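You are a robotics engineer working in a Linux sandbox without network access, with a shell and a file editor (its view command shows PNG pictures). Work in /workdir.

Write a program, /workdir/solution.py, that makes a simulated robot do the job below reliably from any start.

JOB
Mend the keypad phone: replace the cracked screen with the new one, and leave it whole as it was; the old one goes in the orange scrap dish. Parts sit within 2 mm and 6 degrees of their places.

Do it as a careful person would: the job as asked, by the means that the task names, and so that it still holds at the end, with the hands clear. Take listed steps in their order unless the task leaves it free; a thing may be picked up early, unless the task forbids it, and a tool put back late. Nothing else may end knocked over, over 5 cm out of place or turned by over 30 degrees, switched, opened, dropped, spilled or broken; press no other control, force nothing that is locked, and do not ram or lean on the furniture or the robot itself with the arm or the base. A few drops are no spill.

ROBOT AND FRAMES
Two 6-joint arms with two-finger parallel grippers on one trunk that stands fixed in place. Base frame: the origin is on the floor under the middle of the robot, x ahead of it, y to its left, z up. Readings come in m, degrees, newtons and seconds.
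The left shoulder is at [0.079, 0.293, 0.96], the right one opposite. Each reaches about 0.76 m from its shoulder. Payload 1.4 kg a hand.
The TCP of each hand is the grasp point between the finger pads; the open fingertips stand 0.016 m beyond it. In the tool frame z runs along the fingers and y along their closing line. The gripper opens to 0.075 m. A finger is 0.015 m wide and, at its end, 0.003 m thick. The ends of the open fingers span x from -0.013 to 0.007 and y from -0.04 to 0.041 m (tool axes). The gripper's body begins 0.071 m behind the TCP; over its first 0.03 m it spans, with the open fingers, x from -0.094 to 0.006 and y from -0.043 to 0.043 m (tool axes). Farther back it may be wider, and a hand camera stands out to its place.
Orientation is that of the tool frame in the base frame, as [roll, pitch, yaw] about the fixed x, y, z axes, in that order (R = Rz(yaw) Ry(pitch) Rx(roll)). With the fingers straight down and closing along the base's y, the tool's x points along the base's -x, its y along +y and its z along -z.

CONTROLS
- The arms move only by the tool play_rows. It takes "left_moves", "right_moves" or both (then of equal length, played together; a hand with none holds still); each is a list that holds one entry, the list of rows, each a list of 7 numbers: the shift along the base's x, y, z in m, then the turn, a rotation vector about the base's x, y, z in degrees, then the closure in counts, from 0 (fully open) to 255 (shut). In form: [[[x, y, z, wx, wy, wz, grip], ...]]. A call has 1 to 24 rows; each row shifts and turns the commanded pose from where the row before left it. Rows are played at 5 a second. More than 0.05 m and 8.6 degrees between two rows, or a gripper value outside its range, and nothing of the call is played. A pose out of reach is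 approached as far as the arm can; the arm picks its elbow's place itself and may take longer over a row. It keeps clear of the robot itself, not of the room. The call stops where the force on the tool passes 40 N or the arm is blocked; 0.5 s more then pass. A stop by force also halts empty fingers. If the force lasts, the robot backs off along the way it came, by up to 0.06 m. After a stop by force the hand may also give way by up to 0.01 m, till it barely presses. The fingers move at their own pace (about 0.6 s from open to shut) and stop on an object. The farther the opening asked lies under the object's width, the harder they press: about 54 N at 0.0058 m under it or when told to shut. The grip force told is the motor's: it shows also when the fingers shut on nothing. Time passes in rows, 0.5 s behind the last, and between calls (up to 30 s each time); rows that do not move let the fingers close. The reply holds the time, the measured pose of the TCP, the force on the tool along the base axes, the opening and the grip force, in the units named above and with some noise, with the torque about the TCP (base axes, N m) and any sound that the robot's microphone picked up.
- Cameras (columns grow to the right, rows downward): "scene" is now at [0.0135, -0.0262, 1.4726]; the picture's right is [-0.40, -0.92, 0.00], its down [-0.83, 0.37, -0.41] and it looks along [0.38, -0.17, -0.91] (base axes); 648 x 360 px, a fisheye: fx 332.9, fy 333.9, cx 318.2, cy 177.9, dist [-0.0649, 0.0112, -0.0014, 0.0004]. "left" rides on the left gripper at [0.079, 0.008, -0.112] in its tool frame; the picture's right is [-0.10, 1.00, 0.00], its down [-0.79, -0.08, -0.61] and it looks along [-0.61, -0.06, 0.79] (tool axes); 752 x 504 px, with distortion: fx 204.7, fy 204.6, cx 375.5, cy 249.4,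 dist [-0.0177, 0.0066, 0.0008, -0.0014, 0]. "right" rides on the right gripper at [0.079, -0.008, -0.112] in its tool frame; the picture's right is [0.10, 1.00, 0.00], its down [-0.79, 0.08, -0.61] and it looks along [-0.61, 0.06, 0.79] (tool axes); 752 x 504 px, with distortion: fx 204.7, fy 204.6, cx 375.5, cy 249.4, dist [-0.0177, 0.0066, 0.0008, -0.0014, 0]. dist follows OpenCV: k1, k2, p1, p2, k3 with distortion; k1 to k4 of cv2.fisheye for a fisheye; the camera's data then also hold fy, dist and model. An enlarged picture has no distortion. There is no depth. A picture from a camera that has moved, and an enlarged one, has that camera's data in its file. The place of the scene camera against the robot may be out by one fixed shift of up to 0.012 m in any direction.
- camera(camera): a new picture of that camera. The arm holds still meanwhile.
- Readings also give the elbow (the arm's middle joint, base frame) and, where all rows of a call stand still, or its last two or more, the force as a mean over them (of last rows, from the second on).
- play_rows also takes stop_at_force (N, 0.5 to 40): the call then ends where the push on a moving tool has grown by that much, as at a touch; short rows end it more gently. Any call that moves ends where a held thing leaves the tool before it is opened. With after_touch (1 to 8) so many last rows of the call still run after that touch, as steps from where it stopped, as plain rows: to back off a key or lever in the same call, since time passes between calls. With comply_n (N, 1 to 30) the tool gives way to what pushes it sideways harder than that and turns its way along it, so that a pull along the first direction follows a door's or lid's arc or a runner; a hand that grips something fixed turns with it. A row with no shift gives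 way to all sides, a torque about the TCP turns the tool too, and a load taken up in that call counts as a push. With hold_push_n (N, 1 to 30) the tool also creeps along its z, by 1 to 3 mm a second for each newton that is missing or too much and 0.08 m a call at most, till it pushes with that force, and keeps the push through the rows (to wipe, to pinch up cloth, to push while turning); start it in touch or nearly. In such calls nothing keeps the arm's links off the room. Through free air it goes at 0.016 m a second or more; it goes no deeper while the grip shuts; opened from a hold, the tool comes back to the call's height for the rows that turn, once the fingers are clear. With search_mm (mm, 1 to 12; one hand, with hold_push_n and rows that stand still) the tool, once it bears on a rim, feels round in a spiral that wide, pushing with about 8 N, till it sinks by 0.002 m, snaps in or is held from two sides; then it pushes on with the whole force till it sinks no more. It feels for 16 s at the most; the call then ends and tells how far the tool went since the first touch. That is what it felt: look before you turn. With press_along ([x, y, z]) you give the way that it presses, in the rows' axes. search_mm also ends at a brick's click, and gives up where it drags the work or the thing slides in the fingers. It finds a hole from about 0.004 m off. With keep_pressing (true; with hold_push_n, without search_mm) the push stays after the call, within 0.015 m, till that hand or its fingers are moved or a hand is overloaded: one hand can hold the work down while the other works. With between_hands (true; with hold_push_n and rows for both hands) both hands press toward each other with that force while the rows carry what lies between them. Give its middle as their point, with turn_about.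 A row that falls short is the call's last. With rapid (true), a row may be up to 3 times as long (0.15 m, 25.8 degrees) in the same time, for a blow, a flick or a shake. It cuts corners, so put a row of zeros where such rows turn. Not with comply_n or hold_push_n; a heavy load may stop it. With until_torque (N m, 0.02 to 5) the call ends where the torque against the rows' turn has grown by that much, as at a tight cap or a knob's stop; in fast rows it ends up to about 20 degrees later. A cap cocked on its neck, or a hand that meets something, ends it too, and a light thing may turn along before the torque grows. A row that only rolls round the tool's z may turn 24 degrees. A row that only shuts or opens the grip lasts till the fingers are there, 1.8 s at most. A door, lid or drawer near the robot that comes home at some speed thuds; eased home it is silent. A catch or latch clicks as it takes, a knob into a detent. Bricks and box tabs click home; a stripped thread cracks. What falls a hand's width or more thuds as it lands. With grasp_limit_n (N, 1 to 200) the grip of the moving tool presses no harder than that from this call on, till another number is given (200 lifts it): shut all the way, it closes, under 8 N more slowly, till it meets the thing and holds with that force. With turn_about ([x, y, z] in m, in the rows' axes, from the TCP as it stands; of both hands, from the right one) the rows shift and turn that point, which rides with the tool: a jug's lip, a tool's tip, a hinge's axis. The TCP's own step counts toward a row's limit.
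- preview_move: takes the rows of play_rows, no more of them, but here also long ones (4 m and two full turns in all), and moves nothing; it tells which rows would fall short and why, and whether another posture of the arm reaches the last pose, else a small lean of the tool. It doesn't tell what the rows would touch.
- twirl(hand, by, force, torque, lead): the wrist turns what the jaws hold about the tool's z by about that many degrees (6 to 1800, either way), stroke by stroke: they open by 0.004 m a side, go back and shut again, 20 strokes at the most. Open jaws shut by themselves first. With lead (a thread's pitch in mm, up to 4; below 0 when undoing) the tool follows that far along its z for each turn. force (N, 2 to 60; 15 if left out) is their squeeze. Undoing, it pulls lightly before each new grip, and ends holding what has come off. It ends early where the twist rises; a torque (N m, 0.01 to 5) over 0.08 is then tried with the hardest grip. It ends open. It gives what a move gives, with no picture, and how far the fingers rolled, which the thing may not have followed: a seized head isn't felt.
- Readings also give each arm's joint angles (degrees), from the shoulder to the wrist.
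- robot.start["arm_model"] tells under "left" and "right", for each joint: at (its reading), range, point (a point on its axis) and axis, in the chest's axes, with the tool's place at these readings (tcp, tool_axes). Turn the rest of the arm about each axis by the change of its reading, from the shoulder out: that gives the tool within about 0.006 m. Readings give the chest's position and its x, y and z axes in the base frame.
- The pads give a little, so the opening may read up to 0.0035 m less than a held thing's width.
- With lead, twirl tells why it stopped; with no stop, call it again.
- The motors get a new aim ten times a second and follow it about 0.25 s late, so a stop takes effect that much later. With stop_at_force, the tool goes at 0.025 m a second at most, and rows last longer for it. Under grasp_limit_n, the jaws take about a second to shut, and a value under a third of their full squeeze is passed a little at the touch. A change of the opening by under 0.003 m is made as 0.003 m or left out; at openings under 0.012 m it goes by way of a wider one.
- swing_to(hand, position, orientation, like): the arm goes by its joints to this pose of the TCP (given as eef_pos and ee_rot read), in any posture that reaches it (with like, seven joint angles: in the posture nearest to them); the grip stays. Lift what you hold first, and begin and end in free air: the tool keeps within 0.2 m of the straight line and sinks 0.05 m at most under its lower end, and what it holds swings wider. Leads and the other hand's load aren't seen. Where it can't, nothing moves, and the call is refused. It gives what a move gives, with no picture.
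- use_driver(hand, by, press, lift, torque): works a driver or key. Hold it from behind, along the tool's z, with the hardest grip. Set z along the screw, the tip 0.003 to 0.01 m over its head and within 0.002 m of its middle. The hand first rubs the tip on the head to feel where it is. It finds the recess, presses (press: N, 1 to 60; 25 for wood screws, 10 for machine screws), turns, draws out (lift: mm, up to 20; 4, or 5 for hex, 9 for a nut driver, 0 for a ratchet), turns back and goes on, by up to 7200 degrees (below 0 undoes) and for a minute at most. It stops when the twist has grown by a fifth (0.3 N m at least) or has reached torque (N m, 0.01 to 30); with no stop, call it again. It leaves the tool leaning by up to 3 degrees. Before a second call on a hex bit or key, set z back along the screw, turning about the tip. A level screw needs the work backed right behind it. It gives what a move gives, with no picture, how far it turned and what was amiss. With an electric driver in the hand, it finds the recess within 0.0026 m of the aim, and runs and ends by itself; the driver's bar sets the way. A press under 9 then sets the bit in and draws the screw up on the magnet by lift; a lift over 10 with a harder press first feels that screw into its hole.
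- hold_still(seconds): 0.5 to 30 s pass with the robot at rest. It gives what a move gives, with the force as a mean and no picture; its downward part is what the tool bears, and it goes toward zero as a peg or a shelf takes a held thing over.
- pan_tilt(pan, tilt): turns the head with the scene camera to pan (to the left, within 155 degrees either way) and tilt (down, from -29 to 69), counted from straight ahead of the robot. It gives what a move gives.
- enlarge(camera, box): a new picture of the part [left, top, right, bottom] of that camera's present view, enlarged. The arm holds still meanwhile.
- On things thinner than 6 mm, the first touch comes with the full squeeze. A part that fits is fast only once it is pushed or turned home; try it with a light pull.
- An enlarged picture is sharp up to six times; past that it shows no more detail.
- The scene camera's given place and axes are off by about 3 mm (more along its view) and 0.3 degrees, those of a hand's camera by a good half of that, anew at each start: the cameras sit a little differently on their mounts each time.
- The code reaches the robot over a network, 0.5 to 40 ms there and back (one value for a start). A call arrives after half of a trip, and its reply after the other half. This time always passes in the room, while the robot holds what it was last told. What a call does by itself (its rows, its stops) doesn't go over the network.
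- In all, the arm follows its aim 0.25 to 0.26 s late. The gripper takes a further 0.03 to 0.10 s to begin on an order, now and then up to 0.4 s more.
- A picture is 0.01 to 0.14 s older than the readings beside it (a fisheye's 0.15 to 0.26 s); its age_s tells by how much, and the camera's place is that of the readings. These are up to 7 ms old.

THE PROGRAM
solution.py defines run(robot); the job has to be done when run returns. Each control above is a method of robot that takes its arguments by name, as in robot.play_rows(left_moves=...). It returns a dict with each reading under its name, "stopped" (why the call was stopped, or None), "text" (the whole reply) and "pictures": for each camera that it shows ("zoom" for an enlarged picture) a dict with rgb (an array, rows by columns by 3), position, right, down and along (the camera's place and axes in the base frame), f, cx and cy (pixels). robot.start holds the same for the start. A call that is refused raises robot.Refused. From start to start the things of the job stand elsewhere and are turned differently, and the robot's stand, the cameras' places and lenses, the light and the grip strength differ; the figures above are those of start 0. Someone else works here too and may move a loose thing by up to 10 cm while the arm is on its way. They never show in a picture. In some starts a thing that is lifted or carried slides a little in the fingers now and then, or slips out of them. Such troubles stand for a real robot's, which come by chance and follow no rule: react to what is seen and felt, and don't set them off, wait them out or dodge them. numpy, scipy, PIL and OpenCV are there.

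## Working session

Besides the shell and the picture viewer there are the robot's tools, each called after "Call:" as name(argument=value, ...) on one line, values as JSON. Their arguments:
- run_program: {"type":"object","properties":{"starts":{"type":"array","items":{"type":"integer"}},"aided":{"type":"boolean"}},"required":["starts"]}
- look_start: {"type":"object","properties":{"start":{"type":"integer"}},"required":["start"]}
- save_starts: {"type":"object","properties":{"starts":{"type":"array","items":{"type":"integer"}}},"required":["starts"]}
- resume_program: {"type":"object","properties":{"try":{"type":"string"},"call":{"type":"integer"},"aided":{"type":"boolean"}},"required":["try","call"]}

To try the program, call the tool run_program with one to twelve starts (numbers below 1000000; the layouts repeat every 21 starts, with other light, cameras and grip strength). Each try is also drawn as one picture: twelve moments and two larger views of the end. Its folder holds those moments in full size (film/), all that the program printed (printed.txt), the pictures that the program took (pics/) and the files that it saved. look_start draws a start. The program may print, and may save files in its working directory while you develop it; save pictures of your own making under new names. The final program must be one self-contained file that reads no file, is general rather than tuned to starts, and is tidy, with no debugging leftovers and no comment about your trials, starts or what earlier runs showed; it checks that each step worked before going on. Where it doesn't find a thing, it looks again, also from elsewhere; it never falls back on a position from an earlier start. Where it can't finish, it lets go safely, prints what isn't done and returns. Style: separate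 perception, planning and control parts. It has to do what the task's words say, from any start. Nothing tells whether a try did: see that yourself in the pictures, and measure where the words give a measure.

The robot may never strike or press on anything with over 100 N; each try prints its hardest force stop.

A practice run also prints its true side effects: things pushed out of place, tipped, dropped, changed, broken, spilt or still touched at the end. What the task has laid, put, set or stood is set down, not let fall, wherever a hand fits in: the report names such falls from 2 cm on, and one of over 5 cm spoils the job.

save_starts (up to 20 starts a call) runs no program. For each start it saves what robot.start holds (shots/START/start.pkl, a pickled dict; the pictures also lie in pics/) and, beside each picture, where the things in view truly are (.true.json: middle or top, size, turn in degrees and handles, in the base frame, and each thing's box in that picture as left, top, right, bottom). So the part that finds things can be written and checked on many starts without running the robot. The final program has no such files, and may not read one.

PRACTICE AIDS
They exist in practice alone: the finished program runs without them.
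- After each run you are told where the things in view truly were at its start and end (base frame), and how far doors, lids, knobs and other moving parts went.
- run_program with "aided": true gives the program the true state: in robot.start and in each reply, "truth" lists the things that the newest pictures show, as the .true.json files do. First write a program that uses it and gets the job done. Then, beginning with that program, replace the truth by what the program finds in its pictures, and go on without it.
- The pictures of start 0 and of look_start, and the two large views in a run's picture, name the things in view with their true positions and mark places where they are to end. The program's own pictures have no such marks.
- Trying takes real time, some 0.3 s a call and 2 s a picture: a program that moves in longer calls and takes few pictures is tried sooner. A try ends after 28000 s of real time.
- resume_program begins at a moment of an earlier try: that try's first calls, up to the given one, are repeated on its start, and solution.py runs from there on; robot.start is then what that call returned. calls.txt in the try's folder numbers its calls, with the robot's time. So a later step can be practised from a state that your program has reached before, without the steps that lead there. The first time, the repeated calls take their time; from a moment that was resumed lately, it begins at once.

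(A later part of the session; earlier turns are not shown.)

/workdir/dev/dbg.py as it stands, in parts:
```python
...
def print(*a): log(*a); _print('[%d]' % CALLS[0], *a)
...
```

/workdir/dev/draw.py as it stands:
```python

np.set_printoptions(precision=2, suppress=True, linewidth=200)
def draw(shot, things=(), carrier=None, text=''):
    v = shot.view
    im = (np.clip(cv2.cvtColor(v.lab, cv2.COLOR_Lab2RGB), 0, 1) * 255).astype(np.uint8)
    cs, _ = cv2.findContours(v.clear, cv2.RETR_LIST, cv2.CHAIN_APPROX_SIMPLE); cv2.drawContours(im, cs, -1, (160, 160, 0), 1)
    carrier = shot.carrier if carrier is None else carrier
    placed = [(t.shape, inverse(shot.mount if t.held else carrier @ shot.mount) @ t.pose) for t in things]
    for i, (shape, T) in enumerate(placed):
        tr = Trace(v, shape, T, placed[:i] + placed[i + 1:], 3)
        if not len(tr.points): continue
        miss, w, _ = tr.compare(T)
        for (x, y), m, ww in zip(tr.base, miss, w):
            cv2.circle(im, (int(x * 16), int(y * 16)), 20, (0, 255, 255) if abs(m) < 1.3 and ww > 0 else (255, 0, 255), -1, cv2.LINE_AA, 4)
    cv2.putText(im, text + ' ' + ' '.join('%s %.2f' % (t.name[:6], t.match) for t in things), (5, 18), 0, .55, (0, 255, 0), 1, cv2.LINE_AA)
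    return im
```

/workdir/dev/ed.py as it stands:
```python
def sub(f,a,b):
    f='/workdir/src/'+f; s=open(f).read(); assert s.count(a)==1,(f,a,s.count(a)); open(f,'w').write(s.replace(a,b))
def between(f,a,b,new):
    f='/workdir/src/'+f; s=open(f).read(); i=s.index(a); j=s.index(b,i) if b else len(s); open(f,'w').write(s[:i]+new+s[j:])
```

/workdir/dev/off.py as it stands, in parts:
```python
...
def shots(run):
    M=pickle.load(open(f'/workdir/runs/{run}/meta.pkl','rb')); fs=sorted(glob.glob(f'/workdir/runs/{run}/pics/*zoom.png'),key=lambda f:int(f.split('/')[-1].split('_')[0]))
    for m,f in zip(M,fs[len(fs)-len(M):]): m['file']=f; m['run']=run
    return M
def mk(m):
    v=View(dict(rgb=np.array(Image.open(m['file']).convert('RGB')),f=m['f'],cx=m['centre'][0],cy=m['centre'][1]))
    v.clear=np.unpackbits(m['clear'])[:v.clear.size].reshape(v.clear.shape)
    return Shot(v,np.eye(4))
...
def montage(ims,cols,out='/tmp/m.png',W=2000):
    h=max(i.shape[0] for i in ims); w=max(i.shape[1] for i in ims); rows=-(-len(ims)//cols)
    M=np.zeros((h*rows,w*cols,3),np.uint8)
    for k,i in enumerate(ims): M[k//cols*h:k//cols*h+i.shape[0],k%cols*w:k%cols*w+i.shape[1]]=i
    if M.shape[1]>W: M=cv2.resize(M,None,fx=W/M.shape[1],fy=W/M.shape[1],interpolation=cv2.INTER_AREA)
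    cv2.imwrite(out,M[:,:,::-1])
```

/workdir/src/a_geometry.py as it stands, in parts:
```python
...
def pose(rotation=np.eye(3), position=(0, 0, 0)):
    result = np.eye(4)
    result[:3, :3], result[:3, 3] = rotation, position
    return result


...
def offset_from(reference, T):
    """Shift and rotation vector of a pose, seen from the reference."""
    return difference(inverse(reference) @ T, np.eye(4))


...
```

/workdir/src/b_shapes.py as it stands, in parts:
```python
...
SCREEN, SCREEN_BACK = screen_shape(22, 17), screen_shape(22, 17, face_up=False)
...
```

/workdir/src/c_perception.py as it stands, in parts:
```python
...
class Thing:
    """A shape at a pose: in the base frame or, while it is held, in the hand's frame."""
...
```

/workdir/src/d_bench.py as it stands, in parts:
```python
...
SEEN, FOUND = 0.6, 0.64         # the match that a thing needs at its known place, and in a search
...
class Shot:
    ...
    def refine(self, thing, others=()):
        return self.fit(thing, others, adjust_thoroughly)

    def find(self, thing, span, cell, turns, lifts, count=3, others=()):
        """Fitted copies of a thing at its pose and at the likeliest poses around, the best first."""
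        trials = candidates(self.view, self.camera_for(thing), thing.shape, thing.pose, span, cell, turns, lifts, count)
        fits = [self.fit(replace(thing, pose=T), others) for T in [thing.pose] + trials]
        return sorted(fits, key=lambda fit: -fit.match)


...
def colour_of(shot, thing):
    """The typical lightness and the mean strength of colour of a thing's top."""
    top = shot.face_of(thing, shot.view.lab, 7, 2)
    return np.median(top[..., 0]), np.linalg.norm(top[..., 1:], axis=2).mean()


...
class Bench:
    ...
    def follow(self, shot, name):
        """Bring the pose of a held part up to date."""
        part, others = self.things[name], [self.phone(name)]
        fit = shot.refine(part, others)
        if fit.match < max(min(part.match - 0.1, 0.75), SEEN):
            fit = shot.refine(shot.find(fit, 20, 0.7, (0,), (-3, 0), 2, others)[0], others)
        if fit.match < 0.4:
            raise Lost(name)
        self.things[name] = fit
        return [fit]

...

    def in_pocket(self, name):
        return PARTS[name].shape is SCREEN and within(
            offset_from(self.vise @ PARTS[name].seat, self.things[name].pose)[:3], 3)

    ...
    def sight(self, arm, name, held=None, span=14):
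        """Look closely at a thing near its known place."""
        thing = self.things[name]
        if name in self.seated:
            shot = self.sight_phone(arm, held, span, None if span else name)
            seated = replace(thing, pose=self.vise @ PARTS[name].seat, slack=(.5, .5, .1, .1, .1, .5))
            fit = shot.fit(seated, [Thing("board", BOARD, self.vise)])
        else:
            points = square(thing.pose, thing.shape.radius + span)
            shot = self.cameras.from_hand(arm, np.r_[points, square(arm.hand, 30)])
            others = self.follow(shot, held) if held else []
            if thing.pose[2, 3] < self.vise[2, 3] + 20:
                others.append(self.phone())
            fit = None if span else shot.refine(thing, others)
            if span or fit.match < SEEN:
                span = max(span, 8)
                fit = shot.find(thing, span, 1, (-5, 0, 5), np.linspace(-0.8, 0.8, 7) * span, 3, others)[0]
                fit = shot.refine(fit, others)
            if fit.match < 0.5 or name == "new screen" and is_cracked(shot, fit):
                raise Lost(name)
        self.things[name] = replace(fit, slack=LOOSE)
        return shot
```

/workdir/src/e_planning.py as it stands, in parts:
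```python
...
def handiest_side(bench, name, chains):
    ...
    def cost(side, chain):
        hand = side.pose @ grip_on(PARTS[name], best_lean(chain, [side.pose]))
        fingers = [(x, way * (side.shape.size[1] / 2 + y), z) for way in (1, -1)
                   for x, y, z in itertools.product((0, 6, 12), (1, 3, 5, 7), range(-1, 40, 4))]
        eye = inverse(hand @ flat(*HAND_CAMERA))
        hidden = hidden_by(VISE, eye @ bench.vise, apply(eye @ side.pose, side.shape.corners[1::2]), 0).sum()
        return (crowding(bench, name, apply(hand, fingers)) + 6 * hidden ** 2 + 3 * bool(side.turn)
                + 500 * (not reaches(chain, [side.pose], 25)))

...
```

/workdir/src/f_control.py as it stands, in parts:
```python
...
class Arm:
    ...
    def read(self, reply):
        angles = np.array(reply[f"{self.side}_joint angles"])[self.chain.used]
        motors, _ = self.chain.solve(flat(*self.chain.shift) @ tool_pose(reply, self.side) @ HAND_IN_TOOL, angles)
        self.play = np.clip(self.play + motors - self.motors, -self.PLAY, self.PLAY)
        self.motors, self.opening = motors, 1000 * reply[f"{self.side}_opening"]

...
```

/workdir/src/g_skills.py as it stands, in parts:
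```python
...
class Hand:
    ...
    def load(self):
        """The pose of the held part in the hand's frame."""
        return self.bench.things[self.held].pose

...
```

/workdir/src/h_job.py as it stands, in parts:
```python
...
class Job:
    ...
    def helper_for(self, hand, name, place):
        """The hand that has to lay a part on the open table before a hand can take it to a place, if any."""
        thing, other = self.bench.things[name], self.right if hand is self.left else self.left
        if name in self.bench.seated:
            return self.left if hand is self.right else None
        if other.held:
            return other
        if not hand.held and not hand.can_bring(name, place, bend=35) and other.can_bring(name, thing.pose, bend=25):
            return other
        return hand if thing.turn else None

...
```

```bash
cd /workdir; for s in 5 14 17 18 12; do echo "== $s"; grep -h "found\|DROP\|grip \|sides\|Trouble" runs/063_start$s/log.txt | grep -v "frame\|cover\|face\|dropped" | cut -c1-110 | head -22 | tail -n +3; done; python3 - <<'EOF'
exec(open('/workdir/dev/off.py').read())
ims=[]
for s,cs in ((5,(142,155,190,235,241)),(7,(163,167,170)),(8,(89,93)),(14,(160,172,200)),(17,(84,97,120,301,340,355,400))):
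    r='063_start%d'%s
    for c in cs:
        m=[m for m in shots(r) if m['call']>c][0]
        im=cv2.imread(f"/workdir/runs/{r}/v{m['call']:03d}.jpg")[:,:,::-1]; ims.append(cv2.resize(im,None,fx=500/max(im.shape),fy=500/max(im.shape))[:340])
montage(ims,5,W=2000)
EOF
```

```text
== 5
[95] sides [[0, 0], [503, 3], [503, 503], [503, 503]]
[95] found cracked screen 0.86 [  2.46 -55.41   3.84  13.55  -0.44  -1.05] [44. 34.  4.] 14
[108] grip cracked screen 33.2 1.62 2.44 0.81
[137] grip new screen 32.8 1.55 2.31 0.76
[141] DROP new screen 0.7
[148] sides [[0, 500], [3, 503], [3, 503], [503, 503]]
[148] found new screen 0.96 [17.11 64.99  1.54  0.5   0.27 -1.32] [44. 34.  4.] 14
[169] grip new screen 33.2 4.5 4.67 0.63
[179] grip new screen 33.2 0.75 1.0 0.74
[189] grip new screen 33.2 4.01 4.41 0.61
[199] grip new screen 33.2 4.3 4.42 0.59
[200] Trouble: the jaws got no good grip on the new screen.
[223] grip new screen 33.2 0.97 2.7 0.69
[233] grip new screen 32.8 2.08 2.47 0.7
[240] Trouble: the new screen is not where it was expected.
[243] Trouble: the new screen is not where it was expected.
[246] Trouble: the new screen is not where it was expected.
[260] Trouble: the new screen is not where it was expected.
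[260] Trouble: no place within reach has room for the new screen.
[261] Trouble: no place within reach has room for the new screen.
== 14
[95] sides [[0, 0], [503, 3], [27, 503], [503, 503]]
[95] found cracked screen 0.9 [-22.81 -71.48   2.46  -0.68   0.43 -12.34] [44. 34.  4.] 14
[107] grip cracked screen 33.0 0.84 2.24 0.81
[133] grip new screen 33.0 1.07 1.51 0.91
[140] grip new screen 33.0 3.13 2.17 0.88
[147] grip new screen 33.0 3.51 2.93 0.92
[155] grip new screen 33.0 2.51 1.26 0.9
[159] DROP new screen 0.54
[166] sides [[1, 500], [3, 503], [3, 503], [503, 503]]
[166] found new screen 0.89 [ 36.39  52.58   4.63 -14.14  -1.26  -2.68] [44. 34.  4.] 14
[215] Trouble: the jaws got no good grip on the new screen.
[235] grip new screen 33.0 1.68 1.94 0.79
== 17
[90] sides [[0, 0], [503, 3], [3, 503], [503, 503]]
[90] found cracked screen 0.89 [-1.4   3.73 32.87 -0.07 -3.2   0.5 ] [44. 34.  4.] 14
[132] Trouble: the jaws got no good grip on the cracked screen.
[174] Trouble: the jaws got no good grip on the cracked screen.
[211] Trouble: the jaws got no good grip on the cracked screen.
[251] Trouble: the jaws got no good grip on the cracked screen.
[266] grip cracked screen 33.2 1.51 0.75 0.76
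[296] grip new screen 32.9 2.52 3.77 0.87
[300] DROP new screen 0.25
[312] Trouble: the new screen is not where it was expected.
[321] Trouble: the new screen is not where it was expected.
[330] Trouble: the new screen is not where it was expected.
[342] sides [[0, 0], [503, 3], [3, 503], [503, 503]]
[342] found new screen 0.91 [ 29.14 101.83   9.54  21.77   0.69   7.24] [44. 34.  4.] 14
[352] grip new screen 33.2 0.43 2.09 0.93
[362] grip new screen 33.2 -1.03 3.12 0.91
[369] grip new screen 33.2 0.86 1.95 0.94
[372] Trouble: the new screen is not where it was expected.
[379] sides [[0, 0], [503, 503], [3, 503], [503, 503]]
[379] found new screen 0.89 [29.3  97.84  7.28  0.39 -0.05  6.56] [44. 34.  4.] 14
== 18
[120] sides [[0, 0], [3, 3], [3, 503], [503, 503]]
[120] found cracked screen 0.95 [-48.49  13.31  31.19  -0.18   0.23  -0.19] [44. 34.  4.] 14
[134] grip cracked screen 33.1 -2.05 -2.39 0.77
[164] grip new screen 33.1 -0.77 -0.42 0.88
[172] grip new screen 33.1 1.43 1.3 0.93
[176] DROP new screen 0.59
[183] sides [[7, 509], [3, 503], [3, 503], [513, 513]]
[183] found new screen 0.97 [29.95 61.1   1.4   0.67  0.12 94.97] [34. 44.  4.] 14
[197] grip new screen 43.0 0.32 1.69 0.91
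[204] grip new screen 43.0 1.83 2.37 0.89
[230] grip new screen 32.9 1.61 2.22 0.96
[237] Trouble: stopped in row 1 (left hand): the held thing left the tool; the commanded pose is now the measu
[244] sides [[0, 500], [3, 503], [3, 503], [503, 503]]
[244] found new screen 0.95 [26.63 -1.28 32.29 -2.62 -0.2  -1.16] [44. 34.  4.] 14
[254] grip new screen 32.9 2.17 2.95 0.88
== 12
[95] sides [[0, 0], [3, 3], [3, 503], [503, 503]]
[95] found cracked screen 0.92 [-11.31 -59.28   4.88  10.32   2.   -19.06] [44. 34.  4.] 14
[106] grip cracked screen 33.1 0.47 2.6 0.96
[135] grip new screen 33.1 0.28 0.78 0.96
[143] grip new screen 33.1 2.77 2.15 0.97
[144] Trouble: stopped in row 4 (left hand): the held thing left the tool; the commanded pose is now the measu
[152] sides [[0, 500], [3, 503], [3, 503], [503, 503]]
[152] found new screen 0.95 [ 10.88 110.9   16.01   0.19   0.68  -9.33] [44. 34.  4.] 14
[162] grip new screen 33.1 0.71 1.85 0.96
[169] grip new screen 33.1 1.66 1.02 0.96
[173] DROP new screen 0.41
[180] sides [[0, 0], [3, 99], [3, 503], [503, 503]]
[180] found new screen 0.89 [25.02 68.28  3.61 10.95 -2.86  1.4 ] [44. 34.  4.] 14
[190] grip new screen 33.1 2.18 2.97 0.97
```

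View /tmp/m.png

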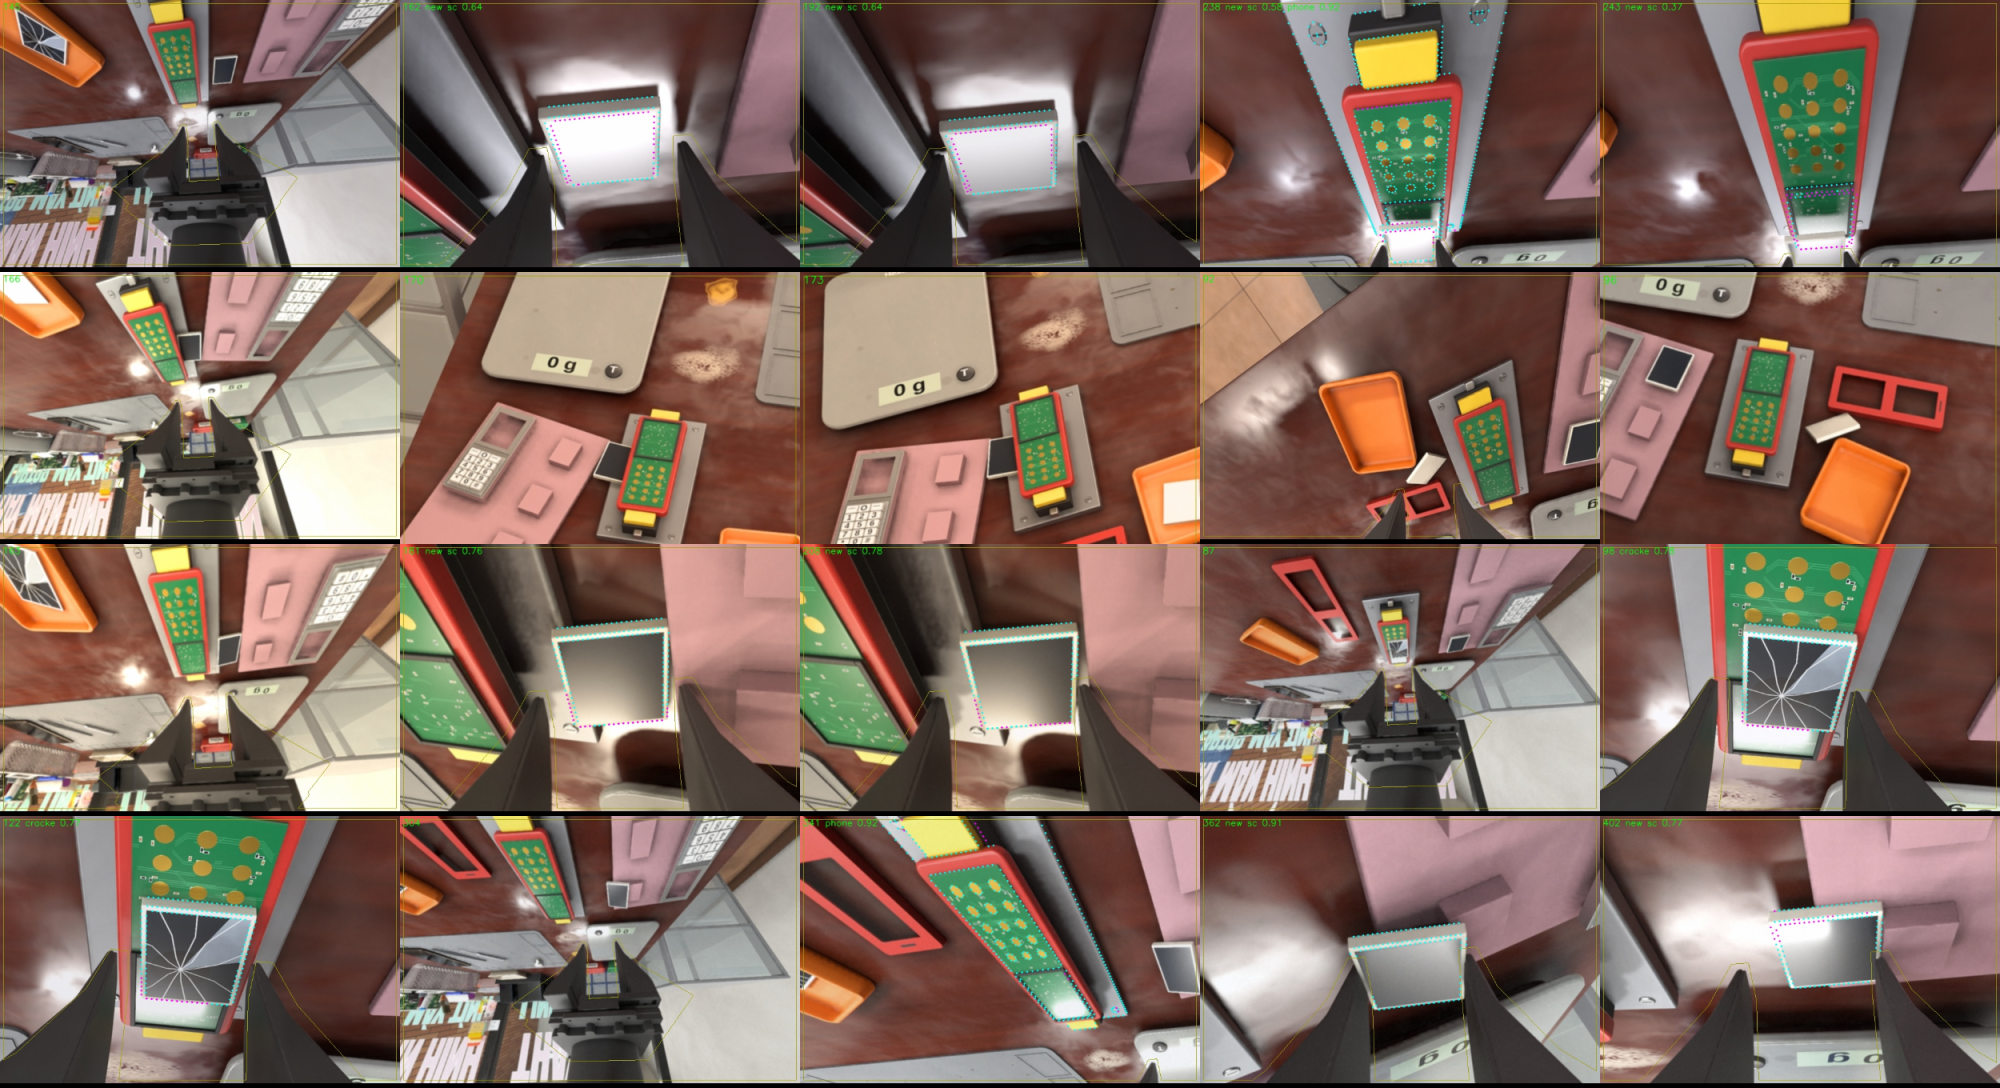

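```bash
cd /workdir; grep -n "" runs/063_start5/log.txt | awk -F'[][]' '$2>=225 && $2<=262' | cut -d: -f2- | cut -c1-140; echo; awk -F'[][]' '$2>=228 && $2<=238' runs/063_start18/log.txt | cut -c1-140; echo;  awk -F'[][]' '$2>=94 && $2<=112' runs/063_start17/log.txt | cut -c1-140; python3 - <<'EOF'
exec(open('/workdir/dev/off.py').read())
ims=[]
for s,cs in ((5,(232,234,237,239,242,245)),(17,(97,103,110))):
    r='063_start%d'%s
    for c in cs:
        m=[m for m in shots(r) if m['call']>c][0]
        im=cv2.imread(f"/workdir/runs/{r}/v{m['call']:03d}.jpg")[:,:,::-1]; ims.append(im)
montage(ims,3,W=2000)
EOF
```

```text
[225]   end left 7.94 5.07
[227]   end left 3.26 2.08
[228]   end left 1.77 2.15
[229]   end left 2.5 2.86
[230]   end left 2.54 2.0
[233] grip new screen 32.8 2.08 2.47 0.7
[236]   end left 36.85 3.55
[237]   end left 55.64 5.1
[239]   end left 14.09 2.11
[240] Trouble: the new screen is not where it was expected.
[241] == put in the new screen 368.3
[242]   end left 9.17 1.48
[243] Trouble: the new screen is not where it was expected.
[244] == put in the new screen 371.5
[245]   end left 2.68 1.68
[246] Trouble: the new screen is not where it was expected.
[247] == put in the new screen 374.5
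[248]   end left 0.87 3.22
[250]   end left 17.4 1.66
[251]   seen [-15.79   0.9    3.18  -2.97   5.46  -0.47] [ 41.15  21.37 -36.73] 0.5
[252]   end left 14.48 2.08
[253]   end left 1.54 2.12
[254]   end left 2.03 2.38
[255]   end left 2.07 1.94
[256]   seen [-15.24  -3.28   2.36  -2.93   4.74  -0.45] [ 55.29  26.42 -41.08] 0.51
[257]   end left 14.35 1.96
[258]   end left 2.31 2.26
[259]   end left 2.28 0.15
[260] Trouble: the new screen is not where it was expected.
[260] Trouble: no place within reach has room for the new screen.
[261] Trouble: no place within reach has room for the new screen.
[262] Trouble: no place within reach has room for the new screen.

[230] grip new screen 32.9 1.61 2.22 0.96
[233]   end left 36.45 0.87
[235]   end left 143.37 3.16
[237] Trouble: stopped in row 1 (left hand): the held thing left the tool; the commanded pose is now the measured one.

[95]   end right 36.41 2.85
[97]   end right 25.75 1.46
[99]   end right 1.52 1.07
[100]   end right 1.05 1.39
[101]   end right 1.3 1.98
[102]   end right 1.79 0.6
[107]   end right 7.18 2.03
[109]   end right 3.33 1.41
```

View /tmp/m.png

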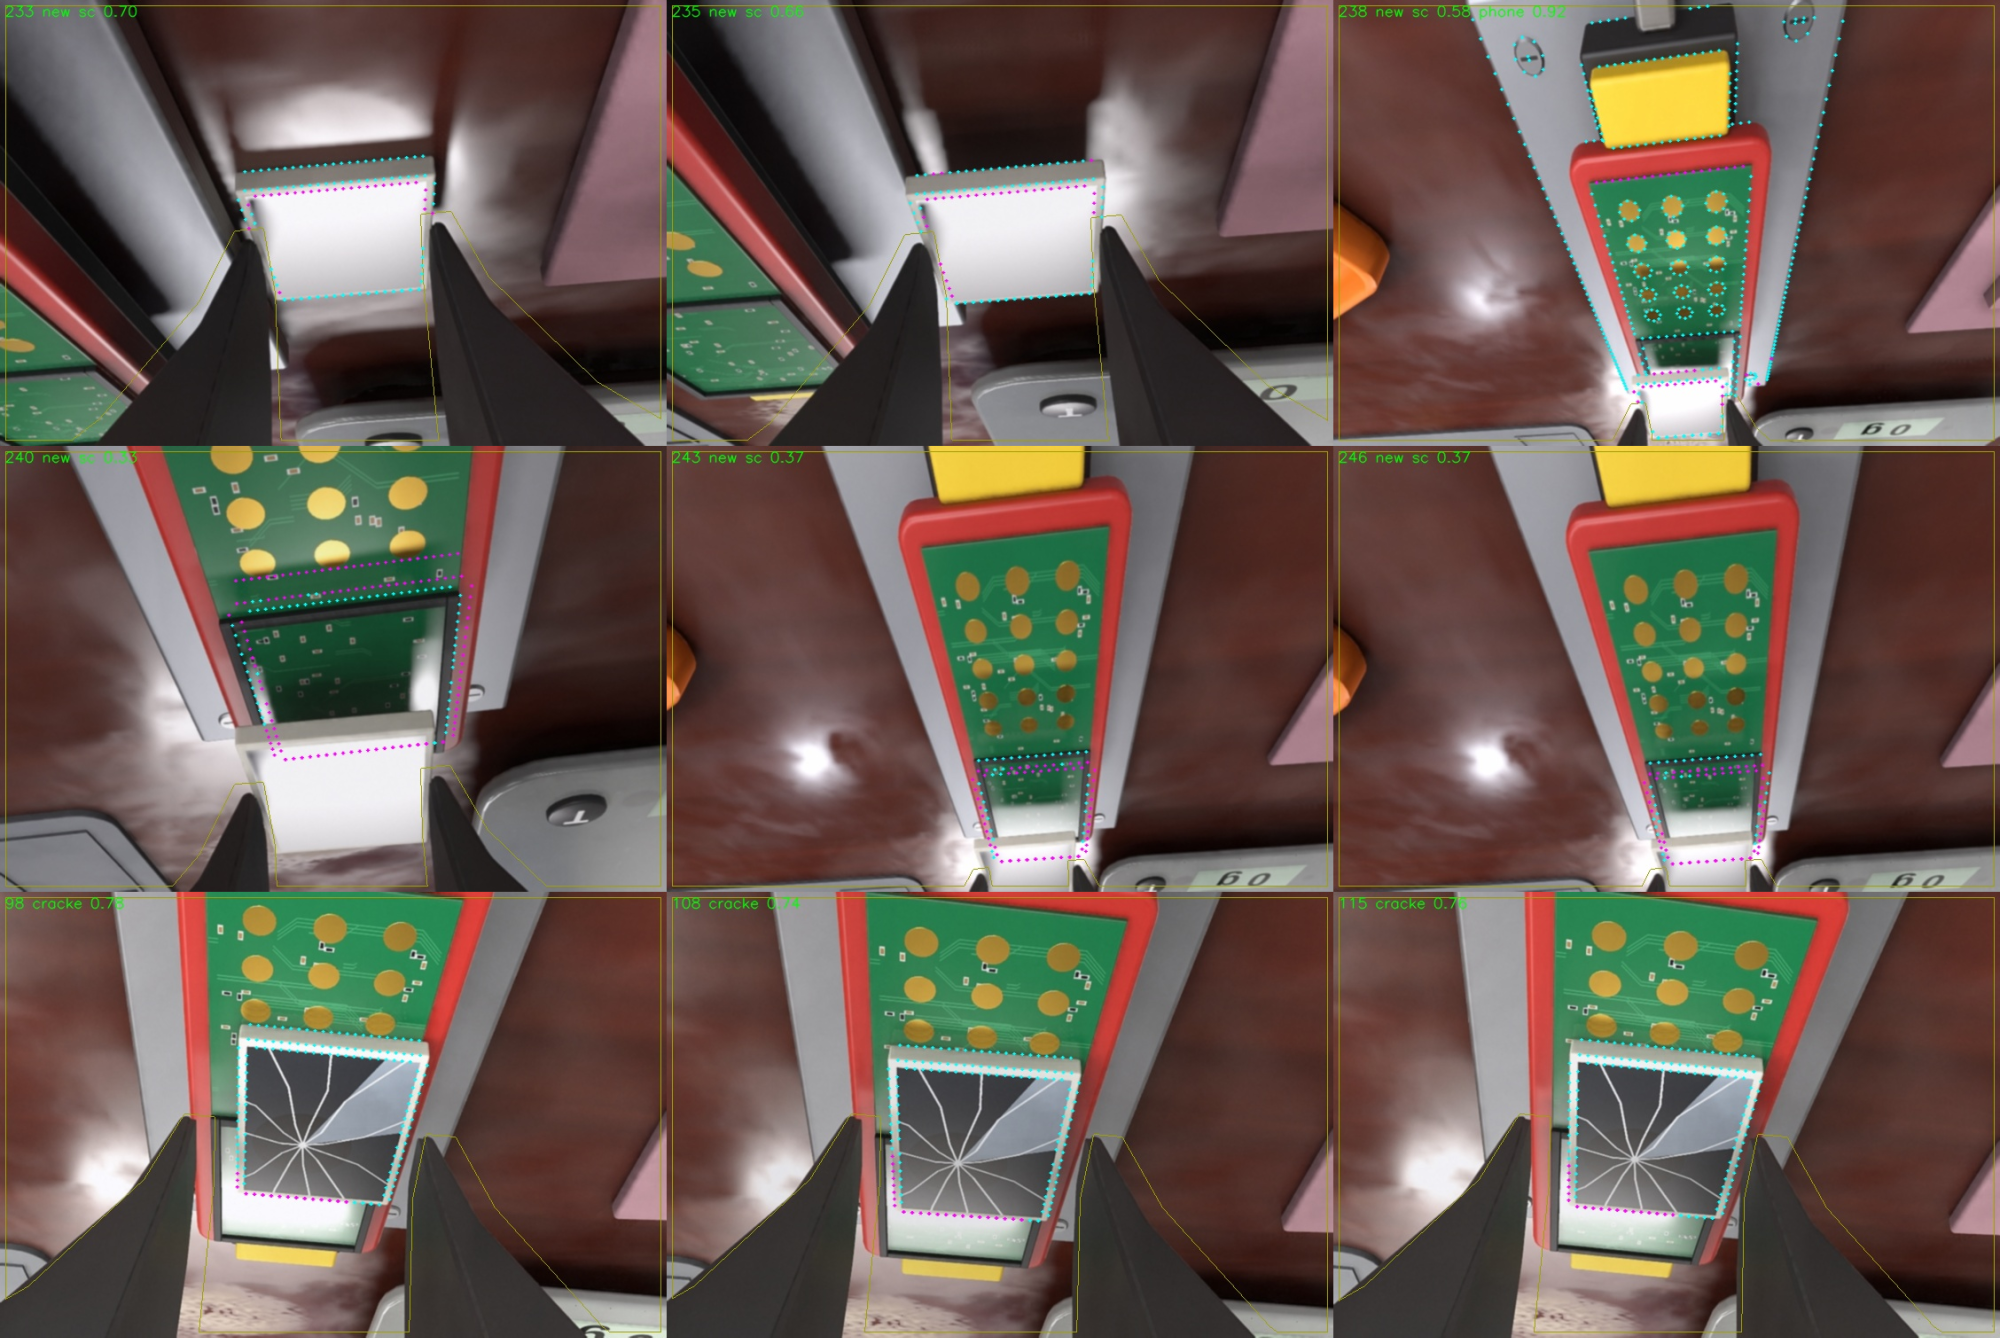

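```bash
cd /workdir; cat > dev/t34.py <<'EOF'
import pickle,glob,numpy as np,sys
rows=[]
for r in sorted(sum((glob.glob(f'/workdir/runs/{p}_start*') for p in sys.argv[1:]),[])):
    try: M=pickle.load(open(r+'/meta.pkl','rb'))
    except Exception: continue
    for m in M:
        for k,(T,match,held) in m['fits'].items(): rows.append((k+('*' if held else ''),match,r.split('/')[-1],m['call']))
for k in sorted({r[0] for r in rows}):
    a=sorted([r for r in rows if r[0]==k],key=lambda r:r[1]); v=np.array([r[1] for r in a])
    print(k.ljust(16),len(a),np.percentile(v,[1,5,25,50]).round(2),' '.join('%.2f@%s:%d'%(r[1],r[2].replace('_start','/'),r[3]) for r in a[:7]))
EOF
python3 dev/t34.py 051 052 053 054 055 056 058
```

```text
cover            450 [0.86 0.92 0.96 0.97] 0.16@054/31:239 0.29@056/65:170 0.35@055/51:334 0.78@055/53:33 0.83@056/65:174 0.89@054/31:243 0.90@056/68:224
cover*           661 [0.89 0.91 0.95 0.96] 0.45@055/51:231 0.47@055/51:221 0.47@055/51:226 0.80@058/77:193 0.85@056/68:209 0.88@054/38:33 0.88@054/38:227
cracked screen   252 [0.67 0.73 0.84 0.87] 0.36@055/51:96 0.49@056/68:102 0.66@056/67:69 0.67@055/54:87 0.69@054/42:77 0.71@056/68:104 0.71@056/59:74
cracked screen*  307 [0.62 0.7  0.76 0.88] 0.59@055/53:96 0.60@056/68:111 0.61@054/38:109 0.62@055/51:83 0.63@055/52:105 0.64@056/57:91 0.64@054/41:95
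dish             60 [0.84 0.9  0.95 0.96] 0.77@054/30:118 0.89@053/36:112 0.90@054/39:114 0.90@055/51:115 0.94@055/49:93 0.95@054/42:89 0.95@056/65:99
fingers*         180 [0.69 0.73 0.81 0.86] 0.64@058/74:13 0.66@053/32:13 0.70@056/60:13 0.70@054/42:13 0.70@058/80:13 0.71@053/21:13 0.72@056/62:15
frame            542 [0.84 0.86 0.92 0.96] 0.78@056/68:70 0.79@056/68:63 0.79@056/68:56 0.81@056/68:80 0.83@053/21:48 0.84@051/16:190 0.84@053/22:132
frame*           799 [0.87 0.89 0.94 0.96] 0.78@058/74:176 0.83@058/74:174 0.83@056/67:154 0.84@056/68:177 0.84@056/68:175 0.86@056/68:77 0.86@055/53:174
mat              120 [0.75 0.78 0.84 0.88] 0.74@058/70:11 0.75@056/68:11 0.77@054/33:11 0.77@058/75:11 0.78@055/50:11 0.78@053/26:11 0.78@055/54:11
new screen       276 [0.41 0.69 0.82 0.88] 0.34@054/43:137 0.38@054/43:163 0.40@054/43:176 0.42@054/43:124 0.42@054/43:150 0.62@055/49:133 0.62@053/32:161
new screen*      379 [0.69 0.73 0.81 0.89] 0.65@056/68:137 0.67@056/59:138 0.67@054/38:164 0.68@056/68:140 0.69@058/70:114 0.70@058/73:154 0.70@054/30:146
phone            1828 [0.79 0.86 0.93 0.95] 0.57@055/51:93 0.61@056/68:147 0.65@056/67:125 0.71@055/53:33 0.72@056/68:80 0.74@051/16:462 0.75@051/16:309
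```

```bash
cd /workdir; cat > dev/t35.py <<'EOF'
exec(open('/workdir/dev/off.py').read())
M={m['call']:m for m in shots('063_start5')}
T=M[235]['fits']['new screen'][0]; ims=[]
for c in (233,235,238,240,243,251):
    sh=mk(M[c]); out=[]
    for shape in (SCREEN,SCREEN_BACK):
        th=Thing('s',shape,T); f=sh.refine(th); out.append((round(f.match,2),offset_from(T,f.pose).round(1)))
        ims.append(draw(sh,[f]))
    print(c,np.round(colour_of(sh,th)),*out)
montage(ims[4:8],2,W=1400)
EOF
python3 dev/t35.py; awk -F'[][]' '$2>=205 && $2<=240' runs/055_start51/log.txt | grep -v "  end" | cut -c1-150
```

```text
233 [90.  2.] (0.7, array([-1.9,  0. ,  1.1, -0.3,  0.6, -0.4])) (0.72, array([ 2.5, -0. , -1.4, -1.1, -0.6, -1.8]))
235 [90.  2.] (0.65, array([ 0.1, -0. , -0.1, -0. , -0. , -0. ])) (0.88, array([ 0.6, -0.2, -0.4, -0.4, -0.2, -0.6]))
238 [96.  2.] (0.58, array([-0.1, -0.3, -0.1,  0.3, -0.2,  0.2])) (0.57, array([-1.6,  0.9,  0.8, -0.5,  0.4, -0.8]))
240 [95.  2.] (0.54, array([-0.4,  0. ,  0.1,  0.1,  0.1,  0.1])) (0.76, array([ 3.1,  0.3, -1.9,  0. , -0.8,  0.1]))
243 [81.  2.] (0.47, array([-0.5, -0.2,  0.2,  0. , -0.2,  0.3])) (0.48, array([-0.1, -0.2, -0.2,  0. , -0.2, -0. ]))
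251 [0. 0.] (0.5, array([-1.2, -0.2,  0.4, -0.2,  2.2, -0.3])) (0.64, array([-1.3, -0.2,  0.3, -0.2,  2.5, -0.2]))
[209] grip cover 46.8 3.49 4.51 0.94
[216]   seen [ -1.9  -37.61   9.62  -7.21  -0.5   -1.43] [ -4.01   3.5  -27.52] 0.96
[221]   seen [23.18 24.25  1.69  4.09  4.81 -0.14] [-18.96   8.17 -32.81] 0.47
[226]   seen [-0.15  8.37 -2.54  1.06 -0.71  0.41] [-19.32   8.05 -32.06] 0.47
[231]   seen [ 0.09  8.03 -2.12  0.9  -0.91  0.58] [-19.67   8.04 -31.36] 0.45
[236] sink
[237]   seen [-17.27   6.41  10.24   1.65   4.08   3.09] [ -3.31   2.87 -35.33] 0.96
[238] sink
[239]   seen [-15.19   8.81   8.33   2.84   1.96   0.13] [ -3.41   2.78 -33.14] 0.96
```

```bash
cd /workdir; python3 - <<'EOF'
exec(open('/workdir/dev/ed.py').read())
sub('d_bench.py','''            fit = shot.refine(shot.find(fit, 20, 0.7, (0,), (-3, 0), 2, others)[0], others)
        if fit.match < 0.4:''','''            slid = shot.refine(shot.find(fit, 20, 0.7, (0,), (-3, 0), 2, others)[0], others)
            fit = slid if slid.match > max(fit.match + 0.08, SEEN) else fit
        if fit.match < 0.35:''')
sub('d_bench.py','''            if thing.pose[2, 3] < self.vise[2, 3] + 20:
''','''            if not self.on_phone(name):
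''')
sub('d_bench.py','''    def in_pocket(self''','''    def on_phone(self, name):
        return not self.things[name].held and self.things[name].pose[2, 3] > self.vise[2, 3] + 25

    def in_pocket(self''')
sub('h_job.py','''        if name in self.bench.seated:
            return self.left if hand is self.right else None''','''        if self.bench.on_phone(name):
            return self.left if hand is self.right or thing.turn else None''')
sub('e_planning.py','(1, 3, 5, 7), range(-1, 40, 4))','(1, 3, 5, 7, 9), range(-2, 40, 4))')
EOF
dev/build.sh dev/draw.py dev/dbg.py; python3 -c "import solution"
```

```text
(no output)
```

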